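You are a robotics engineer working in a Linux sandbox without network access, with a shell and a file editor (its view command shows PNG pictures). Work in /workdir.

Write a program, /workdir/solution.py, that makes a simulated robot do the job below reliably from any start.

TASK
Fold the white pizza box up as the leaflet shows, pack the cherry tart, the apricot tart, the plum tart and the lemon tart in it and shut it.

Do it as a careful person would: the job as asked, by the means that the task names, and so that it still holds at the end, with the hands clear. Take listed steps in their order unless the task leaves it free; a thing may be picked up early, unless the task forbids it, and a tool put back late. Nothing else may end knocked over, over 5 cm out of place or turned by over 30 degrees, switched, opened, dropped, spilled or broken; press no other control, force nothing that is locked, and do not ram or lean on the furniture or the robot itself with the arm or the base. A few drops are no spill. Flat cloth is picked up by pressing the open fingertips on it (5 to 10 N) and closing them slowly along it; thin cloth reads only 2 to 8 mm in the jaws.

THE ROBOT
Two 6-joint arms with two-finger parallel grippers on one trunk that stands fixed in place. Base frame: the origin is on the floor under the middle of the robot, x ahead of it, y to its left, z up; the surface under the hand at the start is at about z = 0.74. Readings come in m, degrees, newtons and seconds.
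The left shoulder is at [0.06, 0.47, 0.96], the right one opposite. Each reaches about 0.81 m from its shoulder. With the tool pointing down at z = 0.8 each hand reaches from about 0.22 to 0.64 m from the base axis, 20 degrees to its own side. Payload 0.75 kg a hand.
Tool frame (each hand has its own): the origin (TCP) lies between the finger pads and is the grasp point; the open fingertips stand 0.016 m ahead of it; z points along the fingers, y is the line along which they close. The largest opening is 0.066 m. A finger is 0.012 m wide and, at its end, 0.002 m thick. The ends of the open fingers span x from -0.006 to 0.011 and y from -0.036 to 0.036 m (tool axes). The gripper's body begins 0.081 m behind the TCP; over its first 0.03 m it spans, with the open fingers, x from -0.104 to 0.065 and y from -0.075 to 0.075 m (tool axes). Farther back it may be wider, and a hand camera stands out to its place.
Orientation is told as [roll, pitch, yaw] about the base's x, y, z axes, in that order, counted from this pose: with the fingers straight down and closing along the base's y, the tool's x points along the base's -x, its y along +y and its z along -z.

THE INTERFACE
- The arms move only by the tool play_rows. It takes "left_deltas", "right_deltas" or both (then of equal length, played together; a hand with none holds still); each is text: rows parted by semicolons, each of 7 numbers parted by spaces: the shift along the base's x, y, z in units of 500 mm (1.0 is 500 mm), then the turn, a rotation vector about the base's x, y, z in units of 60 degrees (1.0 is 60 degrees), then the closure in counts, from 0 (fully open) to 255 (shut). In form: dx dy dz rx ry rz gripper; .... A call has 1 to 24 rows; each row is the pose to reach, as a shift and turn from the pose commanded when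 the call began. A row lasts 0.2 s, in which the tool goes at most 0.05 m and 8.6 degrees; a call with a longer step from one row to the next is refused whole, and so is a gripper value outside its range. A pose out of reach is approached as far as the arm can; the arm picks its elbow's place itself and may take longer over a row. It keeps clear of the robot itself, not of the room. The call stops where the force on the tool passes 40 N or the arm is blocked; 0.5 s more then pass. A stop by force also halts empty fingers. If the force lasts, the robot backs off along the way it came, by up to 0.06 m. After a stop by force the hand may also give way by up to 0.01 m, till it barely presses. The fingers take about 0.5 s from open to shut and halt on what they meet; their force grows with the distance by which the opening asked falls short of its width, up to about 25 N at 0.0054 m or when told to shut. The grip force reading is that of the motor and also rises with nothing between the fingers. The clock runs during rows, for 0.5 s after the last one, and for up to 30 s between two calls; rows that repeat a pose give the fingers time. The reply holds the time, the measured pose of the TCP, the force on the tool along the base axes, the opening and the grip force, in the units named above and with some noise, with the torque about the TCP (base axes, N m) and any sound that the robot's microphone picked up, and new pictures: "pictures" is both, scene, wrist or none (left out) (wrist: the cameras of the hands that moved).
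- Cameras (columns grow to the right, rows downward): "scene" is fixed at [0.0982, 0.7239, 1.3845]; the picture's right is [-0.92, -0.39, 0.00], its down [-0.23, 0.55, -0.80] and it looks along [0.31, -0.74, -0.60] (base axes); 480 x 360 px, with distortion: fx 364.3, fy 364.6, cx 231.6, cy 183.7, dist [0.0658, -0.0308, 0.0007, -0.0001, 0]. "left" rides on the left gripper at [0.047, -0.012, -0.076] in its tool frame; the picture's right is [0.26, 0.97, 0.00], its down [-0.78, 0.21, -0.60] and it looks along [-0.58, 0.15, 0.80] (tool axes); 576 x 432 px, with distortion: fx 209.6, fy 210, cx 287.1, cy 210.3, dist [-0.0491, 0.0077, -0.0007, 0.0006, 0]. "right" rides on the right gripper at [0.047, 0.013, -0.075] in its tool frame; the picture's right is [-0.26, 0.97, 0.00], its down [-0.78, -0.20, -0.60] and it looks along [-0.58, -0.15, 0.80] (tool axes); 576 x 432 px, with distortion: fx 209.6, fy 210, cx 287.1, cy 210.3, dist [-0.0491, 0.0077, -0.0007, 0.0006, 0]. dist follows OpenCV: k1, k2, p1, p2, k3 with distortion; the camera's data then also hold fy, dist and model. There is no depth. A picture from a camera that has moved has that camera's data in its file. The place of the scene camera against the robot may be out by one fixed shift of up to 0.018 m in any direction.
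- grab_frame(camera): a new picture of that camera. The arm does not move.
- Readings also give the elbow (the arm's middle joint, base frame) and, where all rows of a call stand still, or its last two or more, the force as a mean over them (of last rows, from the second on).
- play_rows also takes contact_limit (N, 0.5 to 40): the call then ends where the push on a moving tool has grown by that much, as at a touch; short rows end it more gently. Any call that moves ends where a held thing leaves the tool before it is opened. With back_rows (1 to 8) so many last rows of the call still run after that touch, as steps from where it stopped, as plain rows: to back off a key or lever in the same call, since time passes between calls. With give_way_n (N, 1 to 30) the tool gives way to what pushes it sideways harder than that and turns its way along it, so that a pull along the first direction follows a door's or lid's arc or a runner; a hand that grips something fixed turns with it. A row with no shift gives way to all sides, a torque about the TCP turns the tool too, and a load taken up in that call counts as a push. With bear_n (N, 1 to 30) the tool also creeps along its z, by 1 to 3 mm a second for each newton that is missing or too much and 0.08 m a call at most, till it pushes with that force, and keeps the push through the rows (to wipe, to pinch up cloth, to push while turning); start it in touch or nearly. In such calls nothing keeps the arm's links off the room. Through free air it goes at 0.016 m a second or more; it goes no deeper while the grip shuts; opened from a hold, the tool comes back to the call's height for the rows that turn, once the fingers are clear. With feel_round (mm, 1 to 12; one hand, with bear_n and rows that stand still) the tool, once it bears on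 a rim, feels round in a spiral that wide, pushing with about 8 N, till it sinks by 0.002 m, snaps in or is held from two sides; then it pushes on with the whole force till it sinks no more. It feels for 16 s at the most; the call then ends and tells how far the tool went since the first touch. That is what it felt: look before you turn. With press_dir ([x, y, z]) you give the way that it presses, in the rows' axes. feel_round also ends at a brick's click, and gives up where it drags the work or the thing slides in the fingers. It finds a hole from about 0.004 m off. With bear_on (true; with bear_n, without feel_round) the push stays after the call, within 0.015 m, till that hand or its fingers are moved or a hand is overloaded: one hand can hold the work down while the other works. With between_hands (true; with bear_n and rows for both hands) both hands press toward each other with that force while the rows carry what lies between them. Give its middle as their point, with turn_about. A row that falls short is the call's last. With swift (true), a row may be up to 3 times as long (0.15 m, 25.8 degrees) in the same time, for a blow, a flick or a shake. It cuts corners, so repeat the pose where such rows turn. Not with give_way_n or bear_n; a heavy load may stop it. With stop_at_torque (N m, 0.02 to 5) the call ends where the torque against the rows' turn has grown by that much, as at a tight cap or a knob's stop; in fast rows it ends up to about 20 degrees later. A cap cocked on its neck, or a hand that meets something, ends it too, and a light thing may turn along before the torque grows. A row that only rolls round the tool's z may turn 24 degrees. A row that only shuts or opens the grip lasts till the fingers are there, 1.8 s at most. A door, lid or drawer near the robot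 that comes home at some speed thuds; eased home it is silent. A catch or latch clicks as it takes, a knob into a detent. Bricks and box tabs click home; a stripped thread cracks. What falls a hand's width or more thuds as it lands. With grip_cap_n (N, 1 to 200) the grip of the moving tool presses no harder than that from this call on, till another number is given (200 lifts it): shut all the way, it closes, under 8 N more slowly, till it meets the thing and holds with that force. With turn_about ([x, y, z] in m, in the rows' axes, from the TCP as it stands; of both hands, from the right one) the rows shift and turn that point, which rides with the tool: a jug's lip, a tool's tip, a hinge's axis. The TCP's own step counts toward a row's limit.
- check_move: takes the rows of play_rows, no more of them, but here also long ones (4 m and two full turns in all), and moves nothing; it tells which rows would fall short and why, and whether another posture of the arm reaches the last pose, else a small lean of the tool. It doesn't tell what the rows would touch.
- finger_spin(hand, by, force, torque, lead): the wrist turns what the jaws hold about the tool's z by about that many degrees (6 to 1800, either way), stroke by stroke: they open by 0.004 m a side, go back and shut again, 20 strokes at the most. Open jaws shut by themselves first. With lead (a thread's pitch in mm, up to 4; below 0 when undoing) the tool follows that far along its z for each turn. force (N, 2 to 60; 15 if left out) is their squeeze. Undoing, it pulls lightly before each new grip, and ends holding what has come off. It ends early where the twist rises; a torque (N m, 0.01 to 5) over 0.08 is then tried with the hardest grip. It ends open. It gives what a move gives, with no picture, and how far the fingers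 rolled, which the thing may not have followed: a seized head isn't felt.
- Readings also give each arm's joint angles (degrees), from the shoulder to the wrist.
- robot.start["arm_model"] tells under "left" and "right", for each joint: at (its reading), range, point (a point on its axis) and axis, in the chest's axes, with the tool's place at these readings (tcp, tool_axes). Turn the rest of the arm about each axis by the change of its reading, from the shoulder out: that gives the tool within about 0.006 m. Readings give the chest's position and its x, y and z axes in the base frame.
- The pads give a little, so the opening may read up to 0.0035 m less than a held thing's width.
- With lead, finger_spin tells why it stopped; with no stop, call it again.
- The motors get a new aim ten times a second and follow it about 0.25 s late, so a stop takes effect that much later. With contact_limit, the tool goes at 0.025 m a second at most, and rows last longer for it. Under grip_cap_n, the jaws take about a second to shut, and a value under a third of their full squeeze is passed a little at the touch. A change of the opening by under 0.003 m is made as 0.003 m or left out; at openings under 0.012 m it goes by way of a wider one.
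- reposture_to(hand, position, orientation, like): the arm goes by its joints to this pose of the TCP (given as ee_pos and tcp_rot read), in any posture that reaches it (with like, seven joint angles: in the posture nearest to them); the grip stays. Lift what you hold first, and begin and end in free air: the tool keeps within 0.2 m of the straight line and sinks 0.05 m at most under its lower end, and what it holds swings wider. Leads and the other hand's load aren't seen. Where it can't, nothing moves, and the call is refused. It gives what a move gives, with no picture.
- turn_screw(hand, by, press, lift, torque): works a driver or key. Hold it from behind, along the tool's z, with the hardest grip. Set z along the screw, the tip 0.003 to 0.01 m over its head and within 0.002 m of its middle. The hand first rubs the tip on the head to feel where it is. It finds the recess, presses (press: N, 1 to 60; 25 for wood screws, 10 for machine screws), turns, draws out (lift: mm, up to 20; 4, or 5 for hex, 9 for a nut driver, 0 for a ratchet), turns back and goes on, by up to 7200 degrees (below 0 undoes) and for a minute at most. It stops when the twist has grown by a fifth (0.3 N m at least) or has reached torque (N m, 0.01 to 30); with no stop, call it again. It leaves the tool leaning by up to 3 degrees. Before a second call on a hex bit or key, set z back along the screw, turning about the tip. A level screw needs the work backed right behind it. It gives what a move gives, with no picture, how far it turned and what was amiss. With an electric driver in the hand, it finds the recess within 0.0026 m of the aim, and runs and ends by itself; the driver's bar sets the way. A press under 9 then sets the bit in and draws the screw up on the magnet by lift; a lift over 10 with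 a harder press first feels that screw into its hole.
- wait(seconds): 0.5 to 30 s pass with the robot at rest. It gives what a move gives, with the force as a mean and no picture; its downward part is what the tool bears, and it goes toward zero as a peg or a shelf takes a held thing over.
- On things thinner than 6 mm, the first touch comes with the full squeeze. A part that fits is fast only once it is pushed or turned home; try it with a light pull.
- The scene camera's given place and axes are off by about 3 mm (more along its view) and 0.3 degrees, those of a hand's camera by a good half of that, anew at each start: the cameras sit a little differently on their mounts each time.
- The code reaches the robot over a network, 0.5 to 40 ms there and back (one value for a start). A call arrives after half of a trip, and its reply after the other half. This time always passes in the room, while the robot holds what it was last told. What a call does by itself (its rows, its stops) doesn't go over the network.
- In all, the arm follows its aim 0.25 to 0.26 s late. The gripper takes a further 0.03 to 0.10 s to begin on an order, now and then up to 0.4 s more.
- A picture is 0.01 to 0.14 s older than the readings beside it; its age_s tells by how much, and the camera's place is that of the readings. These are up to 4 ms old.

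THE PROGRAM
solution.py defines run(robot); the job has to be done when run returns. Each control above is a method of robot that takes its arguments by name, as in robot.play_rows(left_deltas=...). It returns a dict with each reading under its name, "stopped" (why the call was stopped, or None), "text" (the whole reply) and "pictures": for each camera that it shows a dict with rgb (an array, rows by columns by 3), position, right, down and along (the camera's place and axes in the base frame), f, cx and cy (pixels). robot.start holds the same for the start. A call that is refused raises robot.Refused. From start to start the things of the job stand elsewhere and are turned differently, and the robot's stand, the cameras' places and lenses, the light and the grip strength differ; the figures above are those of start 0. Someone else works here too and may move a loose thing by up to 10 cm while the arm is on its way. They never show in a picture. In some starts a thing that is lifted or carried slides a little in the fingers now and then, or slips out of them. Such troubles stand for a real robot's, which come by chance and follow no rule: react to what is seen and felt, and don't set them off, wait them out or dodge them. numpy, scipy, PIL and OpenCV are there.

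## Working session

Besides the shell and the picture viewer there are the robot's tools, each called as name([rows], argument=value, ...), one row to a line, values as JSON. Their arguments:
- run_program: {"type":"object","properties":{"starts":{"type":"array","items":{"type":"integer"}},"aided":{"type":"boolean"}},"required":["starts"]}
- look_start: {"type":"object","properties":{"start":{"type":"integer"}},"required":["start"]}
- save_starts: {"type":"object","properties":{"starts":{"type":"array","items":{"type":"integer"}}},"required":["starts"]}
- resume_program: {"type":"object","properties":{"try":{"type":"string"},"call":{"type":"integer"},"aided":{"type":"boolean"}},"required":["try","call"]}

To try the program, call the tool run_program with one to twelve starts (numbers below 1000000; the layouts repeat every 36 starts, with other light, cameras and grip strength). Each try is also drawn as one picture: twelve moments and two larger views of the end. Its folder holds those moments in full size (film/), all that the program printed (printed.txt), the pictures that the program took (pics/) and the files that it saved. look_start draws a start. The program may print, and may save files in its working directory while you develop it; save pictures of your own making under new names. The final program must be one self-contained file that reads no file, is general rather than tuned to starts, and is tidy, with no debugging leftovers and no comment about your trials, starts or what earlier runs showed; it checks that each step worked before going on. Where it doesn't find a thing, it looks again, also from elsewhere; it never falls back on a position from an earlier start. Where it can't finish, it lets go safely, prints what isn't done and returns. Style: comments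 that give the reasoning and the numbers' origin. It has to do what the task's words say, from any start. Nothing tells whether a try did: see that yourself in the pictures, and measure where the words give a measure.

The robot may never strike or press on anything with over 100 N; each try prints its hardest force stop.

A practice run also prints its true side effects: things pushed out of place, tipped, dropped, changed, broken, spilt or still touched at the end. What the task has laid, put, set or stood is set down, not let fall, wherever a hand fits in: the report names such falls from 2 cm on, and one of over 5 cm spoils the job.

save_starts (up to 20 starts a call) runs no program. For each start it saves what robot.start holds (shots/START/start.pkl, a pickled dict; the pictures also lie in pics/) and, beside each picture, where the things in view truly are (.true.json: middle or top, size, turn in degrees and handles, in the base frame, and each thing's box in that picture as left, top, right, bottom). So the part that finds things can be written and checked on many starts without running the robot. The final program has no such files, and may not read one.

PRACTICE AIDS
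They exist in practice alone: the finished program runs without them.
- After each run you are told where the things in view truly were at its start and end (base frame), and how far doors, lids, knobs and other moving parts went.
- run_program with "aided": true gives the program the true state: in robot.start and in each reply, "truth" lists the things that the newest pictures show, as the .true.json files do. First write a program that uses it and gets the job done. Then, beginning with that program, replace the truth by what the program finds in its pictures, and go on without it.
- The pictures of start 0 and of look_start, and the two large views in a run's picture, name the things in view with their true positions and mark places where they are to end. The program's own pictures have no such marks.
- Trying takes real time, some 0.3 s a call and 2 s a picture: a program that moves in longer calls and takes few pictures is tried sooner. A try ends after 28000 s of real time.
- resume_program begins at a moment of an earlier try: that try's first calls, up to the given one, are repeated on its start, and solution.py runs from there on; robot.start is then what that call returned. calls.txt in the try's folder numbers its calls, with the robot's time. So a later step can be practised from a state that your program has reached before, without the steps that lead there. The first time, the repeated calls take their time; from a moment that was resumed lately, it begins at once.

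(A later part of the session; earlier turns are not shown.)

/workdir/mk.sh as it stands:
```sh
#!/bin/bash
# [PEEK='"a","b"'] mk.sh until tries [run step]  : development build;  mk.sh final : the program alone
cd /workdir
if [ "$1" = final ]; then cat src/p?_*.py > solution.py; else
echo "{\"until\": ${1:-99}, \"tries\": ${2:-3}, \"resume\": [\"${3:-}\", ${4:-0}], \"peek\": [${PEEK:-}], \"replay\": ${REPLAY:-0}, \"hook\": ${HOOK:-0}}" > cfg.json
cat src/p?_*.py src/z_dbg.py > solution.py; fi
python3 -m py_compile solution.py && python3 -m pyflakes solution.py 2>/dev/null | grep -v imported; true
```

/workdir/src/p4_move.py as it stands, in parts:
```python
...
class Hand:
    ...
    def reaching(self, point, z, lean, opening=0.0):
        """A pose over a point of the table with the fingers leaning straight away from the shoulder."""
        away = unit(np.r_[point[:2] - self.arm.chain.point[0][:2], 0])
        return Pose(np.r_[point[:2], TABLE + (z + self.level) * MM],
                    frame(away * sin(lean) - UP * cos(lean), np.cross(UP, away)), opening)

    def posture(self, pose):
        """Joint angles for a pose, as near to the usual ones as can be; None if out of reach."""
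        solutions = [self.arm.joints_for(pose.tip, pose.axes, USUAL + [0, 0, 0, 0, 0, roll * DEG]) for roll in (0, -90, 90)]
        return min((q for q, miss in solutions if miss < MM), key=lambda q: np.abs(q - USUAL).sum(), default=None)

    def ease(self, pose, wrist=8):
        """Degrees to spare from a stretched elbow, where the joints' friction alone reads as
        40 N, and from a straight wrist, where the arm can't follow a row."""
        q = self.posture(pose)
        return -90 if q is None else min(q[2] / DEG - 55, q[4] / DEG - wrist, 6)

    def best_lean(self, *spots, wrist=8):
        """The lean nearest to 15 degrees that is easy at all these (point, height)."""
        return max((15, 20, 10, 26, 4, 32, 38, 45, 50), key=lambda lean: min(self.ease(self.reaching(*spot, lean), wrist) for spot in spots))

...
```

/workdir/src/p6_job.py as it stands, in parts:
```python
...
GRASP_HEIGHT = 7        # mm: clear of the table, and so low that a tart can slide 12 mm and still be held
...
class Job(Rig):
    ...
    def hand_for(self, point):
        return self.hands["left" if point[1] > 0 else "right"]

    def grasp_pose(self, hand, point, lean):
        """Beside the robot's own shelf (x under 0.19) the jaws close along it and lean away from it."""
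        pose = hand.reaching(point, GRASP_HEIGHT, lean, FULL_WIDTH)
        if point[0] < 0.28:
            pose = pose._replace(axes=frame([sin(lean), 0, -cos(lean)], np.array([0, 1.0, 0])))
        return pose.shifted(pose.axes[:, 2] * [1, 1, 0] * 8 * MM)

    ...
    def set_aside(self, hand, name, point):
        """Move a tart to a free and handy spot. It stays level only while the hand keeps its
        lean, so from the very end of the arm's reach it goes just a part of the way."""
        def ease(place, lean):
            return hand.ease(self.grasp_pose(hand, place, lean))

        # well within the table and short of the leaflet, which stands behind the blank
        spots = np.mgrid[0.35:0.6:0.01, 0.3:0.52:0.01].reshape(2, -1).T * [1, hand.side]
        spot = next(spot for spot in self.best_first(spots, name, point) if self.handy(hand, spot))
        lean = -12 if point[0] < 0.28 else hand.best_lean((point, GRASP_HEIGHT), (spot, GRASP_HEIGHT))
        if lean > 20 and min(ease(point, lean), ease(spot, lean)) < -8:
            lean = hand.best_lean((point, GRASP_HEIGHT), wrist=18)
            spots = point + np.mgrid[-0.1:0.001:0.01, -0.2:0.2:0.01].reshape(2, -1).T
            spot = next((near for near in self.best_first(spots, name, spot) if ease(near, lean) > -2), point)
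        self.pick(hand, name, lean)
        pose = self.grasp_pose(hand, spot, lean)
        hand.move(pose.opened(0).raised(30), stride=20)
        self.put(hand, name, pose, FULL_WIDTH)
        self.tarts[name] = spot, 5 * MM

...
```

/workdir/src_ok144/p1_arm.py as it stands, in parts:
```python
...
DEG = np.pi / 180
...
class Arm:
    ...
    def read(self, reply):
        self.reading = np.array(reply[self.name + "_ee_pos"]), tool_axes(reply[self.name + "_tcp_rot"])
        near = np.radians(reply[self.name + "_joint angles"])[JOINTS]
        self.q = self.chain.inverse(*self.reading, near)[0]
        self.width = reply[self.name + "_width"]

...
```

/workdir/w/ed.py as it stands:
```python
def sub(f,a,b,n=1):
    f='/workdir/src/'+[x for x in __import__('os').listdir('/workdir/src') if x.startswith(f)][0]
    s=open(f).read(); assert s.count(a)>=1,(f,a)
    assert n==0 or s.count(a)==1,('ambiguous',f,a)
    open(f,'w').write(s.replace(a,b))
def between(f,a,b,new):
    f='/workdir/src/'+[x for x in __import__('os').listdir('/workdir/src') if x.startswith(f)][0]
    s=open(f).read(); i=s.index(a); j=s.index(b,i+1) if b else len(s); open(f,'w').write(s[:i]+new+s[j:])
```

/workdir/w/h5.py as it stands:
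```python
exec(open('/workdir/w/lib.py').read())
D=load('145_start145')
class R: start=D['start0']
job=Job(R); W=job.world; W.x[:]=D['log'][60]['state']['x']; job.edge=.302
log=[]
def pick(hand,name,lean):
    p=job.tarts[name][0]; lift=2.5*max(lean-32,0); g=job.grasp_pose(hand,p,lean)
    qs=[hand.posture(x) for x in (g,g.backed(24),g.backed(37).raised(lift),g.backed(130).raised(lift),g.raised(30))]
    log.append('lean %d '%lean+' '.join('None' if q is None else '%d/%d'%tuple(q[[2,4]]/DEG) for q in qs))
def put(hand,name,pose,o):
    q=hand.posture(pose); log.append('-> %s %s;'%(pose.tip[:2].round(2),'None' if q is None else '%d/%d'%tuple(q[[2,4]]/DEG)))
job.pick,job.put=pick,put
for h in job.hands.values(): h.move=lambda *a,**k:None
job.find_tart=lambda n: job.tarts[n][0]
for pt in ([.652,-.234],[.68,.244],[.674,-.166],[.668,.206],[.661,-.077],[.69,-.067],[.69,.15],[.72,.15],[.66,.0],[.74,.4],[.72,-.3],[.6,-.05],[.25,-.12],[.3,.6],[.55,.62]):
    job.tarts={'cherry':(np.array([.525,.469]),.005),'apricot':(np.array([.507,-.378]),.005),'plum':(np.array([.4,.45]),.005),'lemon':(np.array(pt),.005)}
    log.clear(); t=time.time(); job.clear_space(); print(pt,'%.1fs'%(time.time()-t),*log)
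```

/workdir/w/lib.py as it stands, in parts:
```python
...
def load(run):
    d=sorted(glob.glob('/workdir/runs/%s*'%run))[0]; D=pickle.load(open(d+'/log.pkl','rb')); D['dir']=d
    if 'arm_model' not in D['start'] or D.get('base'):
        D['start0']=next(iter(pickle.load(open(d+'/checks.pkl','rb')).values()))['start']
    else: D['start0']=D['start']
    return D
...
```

```bash
cd /workdir && cat src/p4_move.py && python3 w/h5.py
```

```text
# ---------------------------------------------------------------------------------------------
# Moving. Paths are laid out for the true fingertips, turned into joint angles, and sent with
# the lead that the soft joints need.

class Failed(Exception):
    """A move ended early, or a step did not have the effect that it should."""


class Refusal(Failed):
    """The robot would not begin a move."""


class Pose(NamedTuple):
    tip: np.ndarray                     # middle of the fingertips
    axes: np.ndarray
    opening: float = 0.0                # mm
    push: np.ndarray = np.zeros(3)      # force of the fingertips on the work

    def shifted(self, shift):
        return self._replace(tip=self.tip + shift)

    def raised(self, mm):
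        return self._replace(tip=self.tip + UP * mm * MM, push=np.zeros(3))

    def backed(self, mm):
        return self._replace(tip=self.tip - self.axes[:, 2] * mm * MM, push=np.zeros(3))

    def opened(self, mm):
        return self._replace(opening=mm)

    def pressing(self, newtons):
        return self._replace(push=-UP * newtons)


USUAL = np.array([45, 35, 90, 0, 50, 30]) * DEG     # elbow up, wrist unflipped, for either arm
FULL_GRIP = 200                                     # lifts the cap on the grip
FITTING = 0.6       # share of the outline in place: a right fit gives about 0.9, a wrong one under 0.5


def frame(z, y):
    """Tool axes with z as given and y as near to the given one as can be."""
    z = unit(z)
    y = unit(y - z * np.dot(y, z))
    return np.column_stack([np.cross(y, z), y, z])


def between(a, b, t):
    return a[0] + (b[0] - a[0]) * t, turn(turn_of(b[1] @ a[1].T) * t) @ a[1]


def steps_apart(a, b, stride, swing):
    return max(np.linalg.norm(b[0] - a[0]) / stride, np.linalg.norm(turn_of(b[1] @ a[1].T)) / swing)


class Hand:
    """The moves of one hand. Lengths are in millimetres, angles in degrees."""

    def __init__(self, rig, name):
        self.rig, self.name, self.world, self.arm = rig, name, rig.world, rig.world.arms[name]
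        self.side = 1 if name == "left" else -1
        self.level = 0.0                # how much too high the fingertips read, found by touch
        self.bias = np.zeros(3)         # see guide
        self.pin = 0                    # N with which it pins the box to the table
        self.tart = None                # name of the tart that it holds

    @property
    def width(self):
        return self.arm.width / MM

    @property
    def height(self):
        return (self.arm.tip_pose()[0][2] - TABLE) / MM - self.level

    def here(self):
        return Pose(*self.arm.tip_pose(), self.arm.opening)

    def pose(self, x, y, z, lean=0.0, opening=0.0, crosswise=False):
        """A pose in the box's frame; with a lean the fingers point toward the lid's end.

        The jaws close along y, or crosswise along x with the camera on the hand's own side.
        """
        world = self.world
        across = world.towards(self.side, 0) if crosswise else world.towards(0, world.sense)
        return Pose(world.at(x, y, z + self.level), frame(world.towards(0, sin(lean), -cos(lean)), across), opening)

    def reaching(self, point, z, lean, opening=0.0):
        """A pose over a point of the table with the fingers leaning straight away from the shoulder."""
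        away = unit(np.r_[point[:2] - self.arm.chain.point[0][:2], 0])
        return Pose(np.r_[point[:2], TABLE + (z + self.level) * MM],
                    frame(away * sin(lean) - UP * cos(lean), np.cross(UP, away)), opening)

    def posture(self, pose):
        """Joint angles for a pose, as near to the usual ones as can be; None if out of reach."""
        solutions = [self.arm.joints_for(pose.tip, pose.axes, USUAL + [0, 0, 0, 0, 0, roll * DEG]) for roll in (0, -90, 90)]
        return min((q for q, miss in solutions if miss < MM), key=lambda q: np.abs(q - USUAL).sum(), default=None)

    def ease(self, pose, wrist=8):
        """Degrees to spare from a stretched elbow, where the joints' friction alone reads as
        40 N, and from a straight wrist, where the arm can't follow a row."""
        q = self.posture(pose)
        return -90 if q is None else min(q[2] / DEG - 55, q[4] / DEG - wrist, 6)

    def best_lean(self, *spots, wrist=8):
        """The lean nearest to 15 degrees that is easy at all these (point, height)."""
        return max((15, 20, 10, 26, 4, 32, 38, 45, 50), key=lambda lean: min(self.ease(self.reaching(*spot, lean), wrist) for spot in spots))

    def track(self, path, stride):
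        """(joint angles, opening, push) for each row along straight lines through the poses."""
        arm = self.arm
        q, last, rows = arm.goal, Pose(*arm.tip_pose(arm.goal), push=arm.push), []
        for pose in path:
            change = pose.push - last.push
            parts = int(max(steps_apart(last, pose, stride * MM, min(6, 0.7 * stride) * DEG), np.linalg.norm(change) / 6)) + 1
            for k in range(1, parts + 1):
                q, miss = arm.joints_for(*between(last, pose, k / parts), q)
                if miss > MM:
                    raise Failed(f"a pose is out of the {self.name} hand's reach")
                rows.append((q, pose.opening, last.push + change * k / parts))
            last = pose
        return rows

    def move(self, *path, stride=30, cap=None):
        """Go through the poses, stride at most in a row; cap limits the grip from now on."""
        self.rig.move({self: path}, stride, cap)

    def arrive(self, *path, stride=30):
        """Move through free air, and take what the joints fell short by into their lead."""
        self.move(*path, stride=stride)
        self.arm.learn()
        self.bias = np.zeros(3)

    def guide(self, *path, stride=8, gain=(0.6, 0.5)):
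        """Move against the card's spring. What the hand misses its aim by, level and upright,
        goes into its next move with these gains."""
        self.move(*[pose.shifted(self.bias) for pose in path], stride=stride)
        self.bias = self.bias + (path[-1].tip - self.here().tip) * np.repeat(gain, (2, 1))

    def rise(self, z):
        """Straight up, or drawing in toward the shoulder where the arm would stretch."""
        if self.height < z - 15:
            above = self.here().raised(z - self.height)
            inward = unit(np.r_[self.arm.chain.point[0][:2] - above.tip[:2], 0])
            for way in range(0, 101, 20):
                pose = above.shifted(inward * way * MM)
                q, miss = self.arm.joints_for(pose.tip, pose.axes, self.arm.q)
                if miss < MM and q[2] > min(self.arm.q[2], 45 * DEG):
                    break
            self.move(pose)

    def fly(self, pose):
        """Go by the joints to a pose high up; afterwards the commanded pose is known exactly.
        The robot finds no way while the hands are close, so then they draw apart first."""
        self.rise(min(110, (pose.tip[2] - TABLE) / MM))
        for _ in range(2):
            try:
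                return self.reposture(pose)
            except Refusal:
                for hand in self.rig.hands.values():
                    if not hand.pin:
                        hand.rise(self.world.top() + 40)
                        hand.move(hand.here().raised(15).shifted(np.array([0, hand.side * 0.05, 0])))
        self.reposture(pose)

    def reposture(self, pose):
        self.world.forget_play(self.arm)
        arm, q = self.arm, self.posture(pose)
        if q is None:
            raise Failed(f"a pose is out of the {self.name} hand's reach")
        way = np.clip((q - arm.q) / (0.3 * DEG), -1, 1)
        p, R = arm.chain.forward(q + arm.lead(q, way))[:2]
        reply = self.rig.call("reposture_to", hand=self.name, position=p.tolist(), like=np.degrees(np.insert(q, 2, 0)).tolist(),
                              orientation=Rotation.from_matrix(R @ DOWNWARD).as_euler("xyz", degrees=True).tolist())
        arm.goal, arm.way, arm.sent, arm.push = q, way, (p, R), np.zeros(3)
        self.rig.check(reply, [self])

    def park(self):
        """Wait out at the side, high over the tarts and looking down on them."""
        self.rise(self.world.top() + 50)
        self.fly(self.reaching(np.array([0.43, self.side * 0.43]), 260, 0))

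    def withdraw(self):
        """Let go of whatever is held or pressed, and draw back along the fingers. They open
        fully, the lower one staying at its height: a wall canted between them would hang on."""
        here, opening = self.here(), FULL_WIDTH if self.width > 1 else 0
        path = [here.opened(width).raised(abs(here.axes[2, 1]) * max(width - self.width, 0) / 2)
                for width in np.linspace(self.width, opening, 5)[1:]]
        pose, self.pin, self.tart = path[-1], 0, None
        self.move(*path, pose, pose.raised(3), stride=10, cap=FULL_GRIP)
        if self.height < 90:
            self.move(pose.raised(3).backed(45), stride=15)
            self.rise(110)

    def hold(self, x, y, lean, newtons):
        """Pin the box's floor to the table with the shut fingertips."""
        if self.pin:
            return
        self.fly(self.pose(x, y, 120, lean))
        self.arrive(self.pose(x, y, 70, lean), self.pose(x, y, 13, lean))
        self.move(self.pose(x, y, CARD / MM, lean).pressing(6), stride=5)
        self.move(self.here().pressing(newtons), stride=5)
        self.pin = newtons

    def unhold(self):
        if self.pin:
            self.pin = 0
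            self.move(self.here(), self.here().raised(100), stride=20)


class Rig:
    """Both hands, the cameras, and what they have shown."""

    def __init__(self, robot):
        self.robot = robot
        self.world = World(robot.start)
        self.hands = {name: Hand(self, name) for name in HANDS}
        self.tarts = {}                 # name -> (middle, its spread)
        self.clicks = 0
        self.setbacks = 0               # failed tries at the step in hand
        self.edge = 0.0                 # x at which the table begins

    def call(self, control, **arguments):
        try:
            reply = getattr(self.robot, control)(**arguments)
        except self.robot.Refused as refusal:
            raise Refusal(f"the robot refused a move: {refusal}") from None
        for arm in self.world.arms.values():
            arm.read(reply)
        self.clicks += str(reply.get("heard")).count("click")
        return reply

    def check(self, reply, moved):
        """Raise Failed if the call was cut short; False if only the card has slid from the fingers.

        A stop slackens both arms, so a hand that pins the box has to press anew.
        """
        if not reply["stopped"] and "out of reach" not in reply["text"]:
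            return True
        harmless = "left the tool" in str(reply["stopped"]) and not any(hand.tart for hand in moved)
        for hand in self.hands.values():
            if hand in moved or reply["stopped"]:
                (hand.arm.slacken if harmless and hand in moved else hand.arm.halt)(np.array(reply[hand.name + "_wrist_force"]))
        for hand in self.hands.values():
            if hand.pin and hand not in moved:
                hand.move(hand.here().pressing(hand.pin), stride=5)
        if not harmless:
            raise Failed(reply["stopped"] or "a row fell short")
        return False

    def move(self, paths, stride=30, cap=None):
        """Play the paths (hand -> poses) together; the shorter one waits at its end.

        Each joint is led by its friction while it turns. The lead is taken back in two last
        rows, so that a hand at rest presses with just what its lag is worth.
        """
        tracks = {hand: hand.track(path, stride) for hand, path in paths.items()}
        for hand in tracks:
            hand.arm.way = np.zeros(6)
        rows = [{hand: hand.arm.command(*track[min(i, len(track) - 1)], gliding=i <= len(track)) for hand, track in tracks.items()}
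                for i in range(max(map(len, tracks.values())) + 2)]
        while rows:
            rows = self.play(rows, cap)

    def play(self, aims, cap):
        """Make one call toward these aims (hand -> place, axes, opening); return those left over."""
        last, rows = {hand: hand.arm.sent for hand in aims[0]}, []
        for aim in aims:
            parts = int(max(steps_apart(last[hand], aim[hand], 0.048, 8.3 * DEG) for hand in aim)) + 1
            rows += [{hand: (*between(last[hand], aim[hand], k / parts), aim[hand][2]) for hand in aim} for k in range(1, parts + 1)]
            last = aim
        arguments, count = {} if cap is None else {"grip_cap_n": cap}, min(len(rows), 24)
        for hand in last:
            p0, R0 = hand.arm.sent
            arguments[hand.name + "_deltas"] = "; ".join(
                " ".join(f"{v:.6f}" for v in np.r_[(p - p0) / 0.5, turn_of(R @ R0.T) / (60 * DEG)])
                + f" {np.clip(255 * (1 - opening / FULL_WIDTH), 0, 255):.0f}" for p, R, opening in (row[hand] for row in rows[:count]))
        reply = self.call("play_rows", **arguments)
        for hand in last:
            hand.arm.sent = rows[count - 1][hand][:2]
        if self.check(reply, last):
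            return rows[count:]
        stop = re.search(r"row (\d+)", reply["stopped"])
        return rows[min(int(stop[1]) if stop else count, len(rows) - 1):]

    def views(self, *cameras):
        return [self.world.view(name, self.robot.grab_frame(camera=name)["pictures"][name]) for name in cameras]

    def note_tarts(self, views):
        """A sighting replaces what is known if it is sharper, or if the tart has plainly moved.
        From afar two fillings may look alike; of two names for one place the sharper one counts."""
        if any(hand.tart for hand in self.hands.values()):
            return                      # it would be taken for one on the table beyond it
        for view in views:
            for name, (middle, spread) in find_tarts(view).items():
                rivals = [other for other, (place, _) in self.tarts.items() if other != name and np.linalg.norm(place - middle) < 35 * MM]
                known, doubt = self.tarts.get(name, (middle, np.inf))
                if (spread < doubt or np.linalg.norm(middle - known) > 2 * (spread + doubt)) and all(
                        spread < self.tarts[other][1] for other in rivals):
                    self.tarts[name] = middle, spread
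                    for other in rivals:
                        del self.tarts[other]

    def fit_best(self, views, doubts, enough=1.0):
        """Fit what is believed to the views, anew after each of these ways of doubting it, until
        a fit is good enough. Keep the best one if it is a right one, and tell whether it is."""
        world, fits = self.world, []
        x, P = world.x.copy(), world.P.copy()
        for doubt in doubts:
            world.x[:], world.P = x, P.copy()
            doubt()
            fits.append((world.fit(views), world.x.copy(), world.P))
            if fits[-1][0] > enough:
                break
        share, *best = max(fits, key=lambda fit: fit[0])
        world.x[:], world.P = best if share > FITTING else (x, P)
        for view in views:
            world.aim(view)
        if share > FITTING:
            self.note_tarts(views)
        return share > FITTING

    def observe(self, *cameras, earlier=(), slid=4):
        """Take pictures and correct what is believed, by them and by views taken just before;
        slid is how far the box is expected to have slid since it was last seen (mm)."""
        views = [*earlier, *self.views(*cameras)]
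        doubts = [(slid, 0, 0), (3 * slid, 0, 0)] + [(2 * slid, x * slid, y * slid) for x, y in ((0, 3), (0, -3), (3, 0), (-3, 0))]
        if not self.fit_best(views, [partial(self.world.loosen, *doubt) for doubt in doubts], 0.84):
            raise Failed("the box is not where it was")
        return views

    def locate(self, views, guesses, shift):
        """Whether the box is found within about shift (mm) of one of the guesses (x, y, yaw)."""
        return self.fit_best(views, [partial(self.world.place, *guess, shift, 3) for guess in guesses])
[0.652, -0.234] 0.6s lean 15 133/14 134/18 134/20 134/39 132/20 -> [0.4  0.47] 133/14; lean 26 60/37 65/37 67/37 78/41 60/40 -> [ 0.59 -0.41] 96/19;
[0.68, 0.244] 0.6s lean 15 133/14 134/18 134/20 134/39 132/20 -> [0.4  0.47] 133/14; lean 32 57/33 63/32 66/32 81/33 58/36 -> [0.59 0.52] 100/10;
[0.674, -0.166] 0.9s lean 15 133/14 134/18 134/20 134/39 132/20 -> [0.4  0.47] 133/14; lean 38 55/26 62/24 66/25 84/24 55/28 -> [ 0.64 -0.37] 92/6;
[0.668, 0.206] 0.6s lean 15 133/14 134/18 134/20 134/39 132/20 -> [0.4  0.47] 133/14; lean 32 56/34 62/33 65/33 80/34 56/37 -> [0.59 0.52] 100/10;
[0.661, -0.077] 1.7s lean 15 133/14 134/18 134/20 134/39 132/20 -> [0.4  0.47] 133/14; lean 45 46/21 56/18 61/20 84/16 48/24 -> [ 0.67 -0.21] 75/6; lean 32 62/29 67/28 70/28 85/30 62/32 -> [ 0.59 -0.41] 101/9;
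[0.69, -0.067] 0.8s lean 15 133/14 134/18 134/20 134/39 132/20 -> [0.4  0.47] 133/14; lean 15 None None None None None -> [ 0.59 -0.41] 85/37;
[0.69, 0.15] 1.6s lean 15 133/14 134/18 134/20 134/39 132/20 -> [0.4  0.47] 133/14; lean 45 51/20 60/17 65/19 86/16 53/23 -> [0.7  0.21] 63/14; lean 38 55/27 62/25 66/26 84/26 56/30 -> [0.69 0.4 ] 75/17; lean 26 60/39 65/39 67/39 79/43 60/42 -> [0.59 0.52] 95/21;
[0.72, 0.15] 1.3s lean 15 133/14 134/18 134/20 134/39 132/20 -> [0.4  0.47] 133/14; lean 50 None 54/14 60/17 85/11 44/21 -> [0.73 0.29] 67/6; lean 38 54/28 61/26 65/27 83/26 54/30 -> [0.59 0.52] 105/0;
[0.66, 0.0] 0.8s lean 15 133/14 134/18 134/20 134/39 132/20 -> [0.4  0.47] 133/14; lean 15 None None None None None -> [ 0.59 -0.41] 85/37;
[0.74, 0.4] 0.8s lean 15 133/14 134/18 134/20 134/39 132/20 -> [0.4  0.47] 133/14; lean 38 54/28 61/26 65/27 83/26 55/30 -> [0.64 0.52] 91/8;
[0.72, -0.3] 0.6s lean 15 133/14 134/18 134/20 134/39 132/20 -> [0.4  0.47] 133/14; lean 32 47/37 54/35 58/35 75/35 47/40 -> [ 0.59 -0.41] 101/9;
[0.6, -0.05] 0.7s lean 15 133/14 134/18 134/20 134/39 132/20 -> [0.4  0.47] 133/14; lean 38 55/25 62/24 66/24 84/24 56/28 -> [ 0.6  -0.25] 92/6;
[0.25, -0.12] 0.3s lean 15 133/14 134/18 134/20 134/39 132/20 -> [0.4  0.47] 133/14; lean -12 102/51 101/54 101/56 93/72 102/55 -> [ 0.35 -0.47] 123/44;
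[0.3, 0.6] 0.3s lean 15 133/14 134/18 134/20 134/39 132/20 -> [0.4  0.47] 133/14;
[0.55, 0.62] 0.3s lean 15 133/14 134/18 134/20 134/39 132/20 -> [0.4  0.47] 133/14;
```

```bash
cd /workdir && sed -n 275,382p src/p6_job.py; cat src/p1_arm.py
```

```text
        def spot(y, walls, ys):
            # 35 mm short of a wall that stands, or else short of the blank's outline
            xs = np.arange(0, 51 if max(map(world.angle, walls)) > 5 else 76, 5)
            return min(((x, other) for x in xs for other in ys), key=lambda spot: np.hypot(spot[0], spot[1] - y) * MM
                       + 10 * max(max(0.33, self.edge + 0.04) - world.at(*spot)[0], 0))

        flat = max(map(world.angle, ("front", "front ear+"))) < 3
        return {self.lid_hand: spot(215, ["wing+"], range(165, 266, 10)),
                self.front_hand: spot(-115, ["side+"], (-125, -115, -75, -45)) if flat else spot(-30, ["side+"], (-45, -30))}

    def drag(self, press):
        """Slide the box to its station under two fingertips, whose friction beats the table's."""
        world, change, starts = self.world, self.off_station(), {}
        for hand, spot in self.drag_spots().items():
            end = self.stations()[0][:2] + turn(UP * change[2])[:2, :2] @ (world.at(*spot) - world.at(0, 0))[:2]
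            starts[hand] = spot, hand.best_lean((world.at(*spot), 3), (end, 3), wrist=24)
            hand.fly(hand.reaching(world.at(*spot), 110, starts[hand][1]))
        self.move({hand: [hand.reaching(world.at(*spot), 60, lean)] for hand, (spot, lean) in starts.items()})
        self.observe(*HANDS)
        poses = {hand: hand.reaching(world.at(*spot), CARD / MM, lean) for hand, (spot, lean) in starts.items()}
        self.move({hand: [pose.raised(12)] for hand, pose in poses.items()}, 20)
        self.move({hand: [pose.pressing(press)] for hand, pose in poses.items()}, 5)
        # Slowly, since card slips less so. The fingertips turn with the box, as they would
        # otherwise hold it from turning.
        middle, change, paths = world.at(0, 0), self.off_station(), {}
        ts = np.linspace(0, 1, 4 + int(self.way_to_go() / 2.5))
        for hand in poses:
            pose = hand.here()
            tips = [middle + t * np.r_[change[:2], 0] + turn(UP * change[2] * t) @ (pose.tip - middle) for t in ts]
            paths[hand] = [Pose(b, pose.axes @ turn(-UP * change[2] * t), 0, press * (TABLE_FRICTION * unit(b - a) - UP))
                           for a, b, t in zip(tips, tips[1:], ts[1:])]
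        self.move(paths, 10)
        self.move({hand: [hand.here(), hand.here().raised(100)] for hand in poses}, 20)
        # the fingertips slip, so the box may have stayed behind anywhere on the way
        world.loosen(0)
        guesses = [self.stations()[0] - t * change for t in np.linspace(0, 1, 2 + int(self.way_to_go() / 20))]
        if not self.locate(self.views("scene", *HANDS), guesses, 12):
            raise Failed("the box is not where it was")

    def centre(self, slack=5):
        """Bring the box within slack (mm) of its station, or twice that if it is slow to follow.
        A firm press trips the force stop now and then, so it is kept for smooth fingertips."""
        press = max(9 - self.setbacks, 6)
        for allowed in np.linspace(slack, 2 * slack, 8):
            if (np.abs(self.off_station()) < (allowed * MM, (allowed + 6) * MM, (allowed / 4 + 2) * DEG)).all():
                return
            self.clear_space()
            way = self.way_to_go()
            self.drag(press)
            if self.way_to_go() > way / 2:
                press = min(press + 4, 16)
        raise Failed("the box does not slide to its station")

    # ---- folding

    def raise_side(self, s):
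        """A side is taken near its front end, which the arm reaches more easily."""
        Crease(self.front_hand, named("side", s), -78 if s > 0 else -70).set_to(74)
        self.sides_raised = s < 0

    def fold_ears(self, end, farthest=135, rest=60):
        holder, hand = (self.lid_hand, self.front_hand)[::1 if end == "front" else -1]
        e = -1 if end == "front" else 1
        hand.fly(hand.pose(0, e * 150, 120, -28 * e))
        holder.hold(0, *((30, -30, 20) if end == "front" else (-22, 25, 14)))
        hand.arrive(hand.pose(-30, e * 120, 90, -28 * e))
        self.observe(*HANDS)
        for s in SIDES:
            swing_ear(hand, end, s, 45, farthest, rest)
        hand.rise(100)

    def fold_front(self):
        world, hem = self.world, Hem(self.front_hand)
        self.lid_hand.hold(0, 30, -30, 20)
        if world.angle("top") < 40:
            if world.angle("front") + world.angle("top") + world.angle("inner") < 11:
                Crease(hem.hand, "inner").set_to(10)
            hem.hand.fly(hem.outer(-110, 110, 0, 30))
            hem.crease_top()
            self.observe(*HANDS)
            if world.doubt("top") > VAGUE or world.angle("top") < 40:
                raise Failed("the top of the front wall is not creased")
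        if world.angle("front") < 80:
            hem.hand.fly(hem.outer(-100, 115, -10, 30))
            hem.roll_over()
        else:
            hem.hand.fly(hem.outer(3, 110, 0))
            hem.hand.move(hem.outer(3, 60, 0, 0, 30), hem.outer(3, 9, 0, 0, 30), *[hem.outer(3, 9, 0)] * 4, stride=10, cap=FULL_GRIP)
        hem.lock()
        hem.press_home()
        if self.clicks < 1:
            raise Failed("the tabs have not clicked into their slots")
        world.lock()
        self.lid_hand.unhold()

    def crease_wing(self, s):
        """A wing slides in past the side only if it stands at 87 degrees or more."""
        Crease(self.lid_hand, named("wing", s), 260).set_to(86.5)

    def crease_flap(self):
        """Only half creased, the flap springs against the inner wall, and that keeps the lid shut."""
        Crease(self.lid_hand, "flap").set_to(48)

    def behind_lid(self, angle):
        """The shut fingers on the outside of the lid, which turns with the back wall at this angle.
        Under 12 degrees the gripper's body would come down to the height of a tart."""
        angle = max(angle, 12)
        return self.lid_hand.pose(0, 96.6 + 205 * cos(angle) + 3 * sin(angle), 1.4 + 205 * sin(angle),
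"""Fold a pizza box from its flat blank, pack four tarts in it and shut it.

The arms are soft and truly stand some millimetres from where they are read. So their errors are
learnt from the card's edges in the pictures, together with the place of the box and the angle of
each fold. Every step is checked by sight, by the opening of the jaws or by sound. After one that
has failed the hands let go, the box is looked for anew, and the step goes on from what is seen.
"""

import re
from functools import partial
from typing import NamedTuple

import cv2
import numpy as np
from scipy.ndimage import gaussian_filter1d, map_coordinates
from scipy.spatial.transform import Rotation

MM = 0.001
DEG = np.pi / 180
UP = np.array([0.0, 0.0, 1.0])
HANDS = ("left", "right")
TABLE = 0.74                            # height of the work surface
DOWNWARD = np.diag([-1.0, 1.0, -1.0])   # tool axes at roll = pitch = yaw = 0
JOINTS = [0, 1, 3, 4, 5, 6]             # the third of the seven readings is a dummy


def sin(degrees):
    return np.sin(degrees * DEG)


def cos(degrees):
    return np.cos(degrees * DEG)


def unit(v):
    return np.asarray(v, float) / np.linalg.norm(v)


def skew(v):
    return np.array([[0, -v[2], v[1]], [v[2], 0, -v[0]], [-v[1], v[0], 0]])


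def turn(v):
    """Rotation matrix of a rotation vector."""
    angle = np.sqrt(v[0] ** 2 + v[1] ** 2 + v[2] ** 2)
    k = skew(v) / max(angle, 1e-12)
    return np.eye(3) + np.sin(angle) * k + (1 - np.cos(angle)) * k @ k


def turn_of(R):
    return Rotation.from_matrix(R).as_rotvec()


def tool_axes(reading):
    return Rotation.from_euler("xyz", reading, degrees=True).as_matrix() @ DOWNWARD


class Chain:
    """Kinematics of one arm; joint angles are in radians."""

    def __init__(self, model, chest):
        self.axis = [unit(model["axis"][j]) for j in JOINTS]
        self.point = [np.add(model["point"][j], chest) for j in JOINTS]
        self.zero = np.radians(model["at"])[JOINTS]
        self.limits = np.radians(model["range"])[JOINTS]
        self.tcp = np.add(model["tcp"], chest)
        self.tool = Rotation.from_matrix(np.transpose(model["tool_axes"])).as_matrix()

    def forward(self, q):
        """TCP, tool axes, and each joint's axis and place."""
        R, t, axes, points = np.eye(3), np.zeros(3), [], []
        for axis, point, angle in zip(self.axis, self.point, q - self.zero):
            axes.append(R @ axis)
            points.append(R @ point + t)
            R = R @ turn(axis * angle)
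            t = points[-1] - R @ point
        return R @ self.tcp + t, R @ self.tool, np.array(axes), np.array(points)

    def inverse(self, p, R, q):
        """Joint angles near q for a pose, and by how much they miss it (m)."""
        q = np.array(q, float)
        for _ in range(40):
            p1, R1, axes, points = self.forward(q)
            error = np.r_[p - p1, 0.2 * turn_of(R @ R1.T)]
            if np.abs(error).max() < 2e-6:
                break
            J = np.vstack([np.cross(axes, p1 - points).T, 0.2 * axes.T])
            step = np.linalg.solve(J.T @ J + 1e-6 * np.eye(6), J.T @ error)
            q = np.clip(q + step / max(1.0, np.abs(step).max() / 0.3), *self.limits.T)
        return q, np.linalg.norm(error)


TIP = np.array([4.5, 0.0, 16.0]) * MM   # middle of the fingertips in the tool frame
FULL_WIDTH = 66                         # mm
SOFTNESS = np.array([0.3, 0.27, 0.16, 0.7, 0.5, 1.0]) * DEG     # of the joints, per N m; measured

# What is learnt about each arm from the pictures, with the spread expected beforehand:
# joint zero errors, shift and turn of its foot, shift and turn of its camera on the hand,
# flex of the joints under the hand's weight (per metre of lever), and what is left over at
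# the joints in the present posture.
ZERO, FOOT_SHIFT, FOOT_TURN = slice(0, 6), slice(6, 9), slice(9, 12)
EYE_SHIFT, EYE_TURN, FLEX, PLAY = slice(12, 15), slice(15, 18), slice(18, 24), slice(24, 30)
JOINT_PLAY = 0.3 * DEG
ARM_SPREAD = np.r_[np.array([1, 1, 1, 2.5, 2, 3.5]) * DEG, [5 * MM] * 3, [0.5 * DEG] * 3,
                   [1.8 * MM] * 3, [0.2 * DEG] * 3, np.array([0.01, 2, 2, 8, 5, 0.01]) * DEG, [JOINT_PLAY] * 6]


def levers(p, R, axes, points):
    """Lever of the hand's weight (0.12 m behind the TCP) about each joint."""
    return np.einsum("ij,ij->i", np.cross(p - 0.12 * R[:, 2] - points, -UP), axes)


class Arm:
    """One arm: its readings, and the map between them and the true pose of the hand."""

    def __init__(self, name, start, errors):
        self.name = name
        self.chain = Chain(start["arm_model"][name], start["chest position"])
        self.errors = errors            # view into the estimator's state
        self.read(start)
        self.goal = self.q.copy()       # joint angles last aimed at
        self.sent = self.chain.forward(self.q)[:2]      # pose last commanded
        self.way = np.zeros(6)          # direction in which each joint last turned
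        self.trim = np.zeros((2, 6))    # learnt extra lead per direction and joint
        self.opening = FULL_WIDTH       # opening last asked for (mm)
        self.push = np.zeros(3)         # force last asked of the fingertips

    def read(self, reply):
        self.reading = np.array(reply[self.name + "_ee_pos"]), tool_axes(reply[self.name + "_tcp_rot"])
        near = np.radians(reply[self.name + "_joint angles"])[JOINTS]
        self.q = self.chain.inverse(*self.reading, near)[0]
        self.width = reply[self.name + "_width"]

    def true_pose(self, q):
        """Like Chain.forward, with the learnt errors applied."""
        e, foot = self.errors, self.chain.point[0]
        p, R, axes, points = self.chain.forward(q + e[ZERO] + e[PLAY] + e[FLEX] * levers(*self.chain.forward(q)))
        T = turn(e[FOOT_TURN])
        shift = foot + e[FOOT_SHIFT]
        return T @ (p - foot) + shift, T @ R, axes @ T.T, (points - foot) @ T.T + shift

    def tip_pose(self, q=None):
        p, R = self.true_pose(self.q if q is None else q)[:2]
        return p + R @ TIP, R

    def joints_for(self, tip, R, near):
        """Readings at which the fingertips truly are at this pose, and the miss (m)."""
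        e, foot = self.errors, self.chain.point[0]
        T = turn(e[FOOT_TURN]).T
        q, miss = self.chain.inverse(T @ (tip - R @ TIP - foot - e[FOOT_SHIFT]) + foot, T @ R, near + e[ZERO])
        q = q - e[ZERO] - e[PLAY]
        return q - e[FLEX] * levers(*self.chain.forward(q)), miss

    def lead(self, q, way):
        """How far the command must lie beyond q for the joints to arrive at q.

        A soft joint sags under the hand's weight and trails by its friction, which at the
        shoulder grows with the load. The figures are measured, in degrees.
        """
        lever = levers(*self.chain.forward(q))
        sag = np.array([0, 3.05, 1.1, 6, 2, 0]) * lever
        friction = np.array([0.18, 0.5 + 1.4 * abs(lever[1]), 0.45, 0.2, 0.2, 0.2])
        trim = self.trim.mean(0) + way * (self.trim[1] - self.trim[0]) / 2
        return (way * friction - sag) * DEG + trim

    def give(self, q, push):
        """How far the joints give way when the fingertips push with this force."""
        p, R, axes, points = self.chain.forward(q)
        return SOFTNESS * (np.cross(axes, p + R @ TIP - points) @ push)

    def command(self, goal, opening, push, gliding):
        """Make this the arm's aim; return the place, axes and opening to command for it."""
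        q = goal + self.give(goal, push)
        turned = np.where(np.abs(goal - self.goal) > 0.05 * DEG, goal - self.goal,
                          q - self.goal - self.give(self.goal, self.push))
        self.way = np.clip(self.way + turned / (0.1 * DEG), -1, 1)
        self.goal, self.opening, self.push = goal, opening, push
        return *self.chain.forward(q + self.lead(q, self.way * gliding))[:2], opening

    def learn(self):
        """At rest in free air: take what the joints fell short by into their lead."""
        short = np.clip(self.goal - self.q, -0.6 * DEG, 0.6 * DEG)
        self.trim += 0.7 * short * np.array([1 - self.way, 1 + self.way]) / 2
        self.goal = self.q.copy()

    def slacken(self, force):
        """After a stop the robot aims at where the arm is, with the load that it still bears."""
        self.sent = self.chain.forward(self.q + self.lead(self.q, np.zeros(6)) + self.give(self.q, -force))[:2]

    def halt(self, force):
        self.slacken(force)
        self.goal, self.push = self.q.copy(), -force
```

```bash
cd /workdir && cat > w/h7.py <<'E'
exec(open('/workdir/w/lib.py').read())
D=load('145_start145')
class R: start=D['start0']
job=Job(R); W=job.world; W.x[:]=D['log'][60]['state']['x']; job.edge=.302
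for pt in ([.661,-.077],[.69,-.067],[.68,-.067],[.69,.15],[.72,.15],[.69,.11],[.66,.0]):
    pt=np.array(pt); hand=job.hand_for(pt); out=[]
    for lean in (38,45,50,53,56,60):
        q=hand.posture(job.grasp_pose(hand,pt,lean)); q2=hand.posture(hand.reaching(pt,7,lean))
        out.append('%d: %s (%s)'%(lean,'None' if q is None else '%d/%d'%tuple(q[[2,4]]/DEG),'None' if q2 is None else '%d/%d'%tuple(q2[[2,4]]/DEG)))
    print(pt, '%.3f'%np.linalg.norm(pt-hand.arm.chain.point[0][:2]), hand.arm.chain.point[0].round(3), *out)
print(np.degrees(hand.arm.chain.limits).round())
E
python3 w/h7.py
```

```text
[ 0.66 -0.08] 0.718 [ 0.06 -0.47  0.91] 38: None (37/35) 45: 46/21 (50/20) 50: 52/12 (56/10) 53: 55/6 (58/5) 56: 58/1 (61/0) 60: 60/-5 (63/-6)
[ 0.69 -0.07] 0.748 [ 0.06 -0.47  0.91] 38: None (None) 45: None (None) 50: None (None) 53: None (None) 56: None (None) 60: None (49/0)
[ 0.68 -0.07] 0.739 [ 0.06 -0.47  0.91] 38: None (None) 45: None (None) 50: None (44/16) 53: None (47/10) 56: 47/7 (50/5) 60: 50/0 (54/-1)
[0.69 0.15] 0.707 [0.06 0.47 0.91] 38: 40/35 (44/33) 45: 51/20 (54/19) 50: 57/11 (60/9) 53: 60/5 (63/4) 56: 62/0 (65/0) 60: 64/-5 (67/-7)
[0.72 0.15] 0.734 [0.06 0.47 0.91] 38: None (None) 45: None (None) 50: None (46/17) 53: 46/13 (49/11) 56: 49/7 (52/5) 60: 52/0 (55/0)
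[0.69 0.11] 0.726 [0.06 0.47 0.91] 38: None (None) 45: 40/26 (44/24) 50: 47/16 (51/14) 53: 50/11 (54/9) 56: 53/5 (56/3) 60: 56/-1 (59/-3)
[0.66 0.  ] 0.762 [ 0.06 -0.47  0.91] 38: None (None) 45: None (None) 50: None (None) 53: None (None) 56: None (None) 60: None (None)
[[-175.  175.]
 [-104.   70.]
 [   2.  178.]
 [-175.  175.]
 [-105.  126.]
 [-175.  175.]]
```

```bash
cd /workdir && cat > w/e23.py <<'E'
exec(open('w/ed.py').read())
sub('p6', """        if lean > 20 and min(ease(point, lean), ease(spot, lean)) < -8:
            lean = hand.best_lean((point, GRASP_HEIGHT), wrist=18)
            spots = point + np.mgrid[-0.1:0.001:0.01, -0.2:0.2:0.01].reshape(2, -1).T
""", """        if point[0] > 0.5 and min(ease(point, lean), ease(spot, lean)) < -11:
            lean = hand.best_lean((point, GRASP_HEIGHT), wrist=18)
            spots = np.mgrid[0.5:0.665:0.01, -0.2:0.2:0.01].reshape(2, -1).T + [0, point[1]]
""")
E
python3 w/e23.py && sed -i 's/\[.69,-.067\],\[.69,.15\],\[.72,.15\],\[.66,.0\]/[.67,-.067],[.69,.15],[.69,.11],[.68,-.12],[.64,-.08]/; s/\[.4,.45\]/[.41,.47]/' w/h5.py && python3 w/h5.py; ./mk.sh 2 10
```

```text
[0.652, -0.234] 0.3s lean 26 60/37 65/37 67/37 78/41 60/40 -> [ 0.59 -0.41] 96/19;
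[0.68, 0.244] 0.4s lean 32 57/33 63/32 66/32 81/33 58/36 -> [0.59 0.52] 100/10;
[0.674, -0.166] 0.4s lean 32 45/38 53/36 56/35 74/35 45/41 -> [ 0.59 -0.41] 101/9;
[0.668, 0.206] 0.4s lean 32 56/34 62/33 65/33 80/34 56/37 -> [0.59 0.52] 100/10;
[0.661, -0.077] 1.4s lean 45 46/21 56/18 61/20 84/16 48/24 -> [ 0.67 -0.21] 76/6; lean 26 53/41 59/40 61/40 74/43 54/44 -> [ 0.59 -0.41] 96/19;
[0.67, -0.067] 2.6s lean 50 45/16 56/11 62/14 86/9 47/18 -> [ 0.67 -0.11] 63/6; lean 38 49/29 57/26 61/27 80/26 49/31 -> [ 0.59 -0.41] 105/-1;
[0.69, 0.15] 1.7s lean 45 51/20 60/17 65/19 86/16 53/23 -> [0.66 0.11] 55/18; lean 38 45/32 54/30 58/30 78/28 46/35 -> [0.59 0.52] 105/0;
[0.69, 0.11] 2.3s lean 50 47/16 58/12 63/15 87/10 49/18 -> [0.67 0.08] 53/13; lean 45 46/23 56/19 61/21 84/18 48/25 -> [0.66 0.11] 55/18; lean 38 45/32 54/30 58/30 78/28 46/35 -> [0.59 0.52] 105/0;
[0.68, -0.12] 2.0s lean 45 50/19 59/16 64/18 86/15 51/22 -> [ 0.67 -0.21] 75/6; lean 32 61/30 67/29 69/29 84/31 61/33 -> [ 0.59 -0.41] 101/9;
[0.64, -0.08] 0.4s lean 38 47/30 56/27 60/28 79/26 48/32 -> [ 0.59 -0.41] 105/-1;
[0.74, 0.4] 0.4s lean 32 44/40 52/38 55/37 73/37 44/43 -> [0.59 0.52] 100/10;
[0.72, -0.3] 0.3s lean 32 47/37 54/35 58/35 75/35 47/40 -> [ 0.59 -0.41] 101/9;
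[0.6, -0.05] 0.3s lean 32 46/38 53/36 57/35 74/35 46/40 -> [ 0.59 -0.41] 101/9;
[0.25, -0.12] 0.1s lean -12 102/51 101/54 101/56 93/72 102/55 -> [ 0.35 -0.47] 123/44;
[0.3, 0.6] 0.0s
[0.55, 0.62] 0.0s
```

```bash
cd /workdir && cat > w/e24.py <<'E'
exec(open('w/ed.py').read())
sub('p6', """        if point[0] > 0.5 and min(ease(point, lean), ease(spot, lean)) < -11:
""", """        if point[0] > 0.5 and (ease(point, lean) < -11 or ease(spot, lean) < -3):
""")
E
python3 w/e24.py && python3 w/h5.py; ./mk.sh 2 10
```

```text
[0.652, -0.234] 0.3s lean 26 60/37 65/37 67/37 78/41 60/40 -> [ 0.59 -0.41] 96/19;
[0.68, 0.244] 0.4s lean 32 57/33 63/32 66/32 81/33 58/36 -> [0.59 0.52] 100/10;
[0.674, -0.166] 0.4s lean 32 45/38 53/36 56/35 74/35 45/41 -> [ 0.59 -0.41] 101/9;
[0.668, 0.206] 0.4s lean 32 56/34 62/33 65/33 80/34 56/37 -> [0.59 0.52] 100/10;
[0.661, -0.077] 1.6s lean 45 46/21 56/18 61/20 84/16 48/24 -> [ 0.67 -0.21] 76/6; lean 26 53/41 59/40 61/40 74/43 54/44 -> [ 0.59 -0.41] 96/19;
[0.67, -0.067] 3.0s lean 50 45/16 56/11 62/14 86/9 47/18 -> [ 0.67 -0.11] 63/6; lean 38 49/29 57/26 61/27 80/26 49/31 -> [ 0.62 -0.32] 92/6;
[0.69, 0.15] 3.8s lean 45 51/20 60/17 65/19 86/16 53/23 -> [0.66 0.11] 55/18; lean 45 55/18 64/16 68/18 89/15 56/21 -> [0.66 0.11] 55/18; lean 45 55/18 64/16 68/18 89/15 56/21 -> [0.66 0.11] 55/18;
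[0.69, 0.11] 3.2s lean 50 47/16 58/12 63/15 87/10 49/18 -> [0.67 0.08] 53/13; lean 45 46/23 56/19 61/21 84/18 48/25 -> [0.66 0.11] 55/18; lean 45 55/18 64/16 68/18 89/15 56/21 -> [0.66 0.11] 55/18;
[0.68, -0.12] 1.9s lean 45 50/19 59/16 64/18 86/15 51/22 -> [ 0.67 -0.21] 75/6; lean 32 61/30 67/29 69/29 84/31 61/33 -> [ 0.59 -0.41] 101/9;
[0.64, -0.08] 1.4s lean 45 57/16 65/13 69/16 90/13 58/18 -> [ 0.67 -0.21] 75/6; lean 32 61/30 67/29 69/29 84/31 61/33 -> [ 0.59 -0.41] 101/9;
[0.74, 0.4] 0.4s lean 32 44/40 52/38 55/37 73/37 44/43 -> [0.59 0.52] 100/10;
[0.72, -0.3] 0.4s lean 32 47/37 54/35 58/35 75/35 47/40 -> [ 0.59 -0.41] 101/9;
[0.6, -0.05] 0.3s lean 32 46/38 53/36 57/35 74/35 46/40 -> [ 0.59 -0.41] 101/9;
[0.25, -0.12] 0.1s lean -12 102/51 101/54 101/56 93/72 102/55 -> [ 0.35 -0.47] 123/44;
[0.3, 0.6] 0.0s
[0.55, 0.62] 0.0s
```

```bash
cd /workdir && cat > w/e25.py <<'E'
exec(open('w/ed.py').read())
sub('p6', """np.mgrid[0.5:0.665:0.01, -0.2:0.2:0.01].reshape(2, -1).T + [0, point[1]]""", """np.mgrid[0.5:0.665:0.01, 0.04:0.2:0.01].reshape(2, -1).T * [1, hand.side] + [0, point[1]]""")
E
python3 w/e25.py && python3 w/h5.py | sed -n 5,10p; ./mk.sh 2 10
```

```text
[0.661, -0.077] 1.3s lean 45 46/21 56/18 61/20 84/16 48/24 -> [ 0.67 -0.21] 76/6; lean 26 53/41 59/40 61/40 74/43 54/44 -> [ 0.59 -0.41] 96/19;
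[0.67, -0.067] 2.6s lean 50 45/16 56/11 62/14 86/9 47/18 -> [ 0.67 -0.11] 63/6; lean 38 49/29 57/26 61/27 80/26 49/31 -> [ 0.62 -0.31] 92/6;
[0.69, 0.15] 1.0s lean 45 51/20 60/17 65/19 86/16 53/23 -> [0.67 0.19] 71/10; lean 32 56/34 62/33 65/32 81/34 56/37 -> [0.59 0.52] 100/10;
[0.69, 0.11] 20.0s lean 50 47/16 58/12 63/15 87/10 49/18 -> [0.7  0.11] 47/16; lean 50 47/16 58/12 63/15 87/10 49/18 -> [0.7  0.11] 47/16; lean 50 47/16 58/12 63/15 87/10 49/18 -> [0.7  0.11] 47/16;
[0.68, -0.12] 1.6s lean 45 50/19 59/16 64/18 86/15 51/22 -> [ 0.67 -0.21] 75/6; lean 32 61/30 67/29 69/29 84/31 61/33 -> [ 0.59 -0.41] 101/9;
[0.64, -0.08] 1.4s lean 45 57/16 65/13 69/16 90/13 58/18 -> [ 0.67 -0.21] 75/6; lean 32 61/30 67/29 69/29 84/31 61/33 -> [ 0.59 -0.41] 101/9;
```

run_program(starts=[145], aided=true)

```text
start 145: the program ran to its end; ended at 139 s after 103 calls; force stops 0; side effects: none; picture: runs/146_start145/film.png
truly, at the start (base frame, m): white pizza box middle [0.447, 0.033, 0.741], turned -12.0 degrees; cherry tart middle [0.525, 0.469, 0.751], turned 136.0 degrees; white pizza box inside top [0.447, 0.035, 0.743], turned -12.0 degrees; apricot tart middle [0.427, -0.367, 0.751], turned -85.0 degrees; plum tart middle [0.663, 0.479, 0.751], turned 150.0 degrees; lemon tart middle [0.674, -0.166, 0.751], turned -100.0 degrees; white pizza box left back ear middle [0.359, 0.175, 0.741], turned to 0.0 degrees (shut 90.0, open 0.0); white pizza box left lid wing middle [0.393, 0.29, 0.741], turned to 0.0 degrees (shut 90.0, open 0.0); white pizza box back wall middle [0.472, 0.152, 0.741], turned to -0.0 degrees (shut 90.0, open 0.0); white pizza box lid middle [0.496, 0.265, 0.741], turned to 0.0 degrees (shut 90.0, open 0.0); white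 pizza box left side middle [0.334, 0.057, 0.741], turned to 0.0 degrees (shut 90.0, open 0.0); white pizza box left front ear middle [0.309, -0.062, 0.741], turned to -0.0 degrees (shut 90.0, open 0.0); white pizza box lid flap middle [0.519, 0.373, 0.741], turned to 0.0 degrees (shut 90.0, open 0.0); white pizza box front wall middle [0.422, -0.085, 0.741], turned to -0.0 degrees (shut 90.0, open 0.0); white pizza box wall top middle [0.416, -0.111, 0.741], turned to -0.0 degrees (shut 90.0, open 0.0); white pizza box inner wall middle [0.411, -0.138, 0.741], turned to 0.0 degrees (shut 90.0, open 0.0)
truly, at the end (base frame, m): white pizza box middle [0.426, -0.109, 0.742], turned -7.0 degrees; cherry tart middle [0.525, 0.469, 0.751], turned 136.0 degrees; white pizza box inside top [0.426, -0.107, 0.743], turned -7.0 degrees; apricot tart middle [0.506, -0.378, 0.751], turned -89.0 degrees; plum tart middle [0.663, 0.479, 0.751], turned 150.0 degrees; lemon tart middle [0.588, -0.416, 0.751], turned -119.0 degrees; white pizza box front wall middle [0.412, -0.229, 0.742], turned to -0.0 degrees (shut 90.0, open 0.0); white pizza box lid middle [0.454, 0.126, 0.741], turned to 0.0 degrees (shut 90.0, open 0.0); white pizza box wall top middle [0.409, -0.256, 0.742], turned to 0.7 degrees (shut 90.0, open 0.0); white pizza box inner wall middle [0.405, -0.283, 0.742], turned to -0.0 degrees (shut 90.0, open 0.0); white pizza box back wall middle [0.441, 0.011, 0.742], turned to -0.0 degrees (shut 90.0, open 0.0); white pizza box left lid wing middle [0.35, 0.141, 0.742], turned to 0.3 degrees (shut 90.0, open 0.0); white pizza box right lid wing middle [0.56, 0.116, 0.742], turned to 0.5 degrees (shut 90.0, open 0.0); white pizza box right front ear middle [0.526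, -0.244, 0.742], turned to 0.0 degrees (shut 90.0, open 0.0); white pizza box left front ear middle [0.297, -0.217, 0.742], turned to 0.0 degrees (shut 90.0, open 0.0); white pizza box lid flap middle [0.468, 0.236, 0.742], turned to 0.3 degrees (shut 90.0, open 0.0)
truly, parts that move: white pizza box left back ear turns from 90 (shut) to 0 (open) degrees: 0 at the start, 0 to 0 on the way, 0 at the end; white pizza box left lid wing turns from 90 (shut) to 0 (open) degrees: 0 at the start, 0 to 0.3 on the way, 0.3 at the end; white pizza box back wall turns from 90 (shut) to 0 (open) degrees: -0 at the start, -0.1 to -0 on the way, -0 at the end; white pizza box lid turns from 90 (shut) to 0 (open) degrees: 0 at the start, 0 to 0.1 on the way, 0 at the end; white pizza box left side turns from 90 (shut) to 0 (open) degrees: 0 at the start, 0 to 0 on the way, 0 at the end; white pizza box left front ear turns from 90 (shut) to 0 (open) degrees: -0 at the start, -0 to -0 on the way, 0 at the end; white pizza box lid flap turns from 90 (shut) to 0 (open) degrees: 0 at the start, 0 to 0.3 on the way, 0.3 at the end; white pizza box front wall turns from 90 (shut) to 0 (open) degrees: -0 at the start, -0.1 to -0 on the way, -0 at the end
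```

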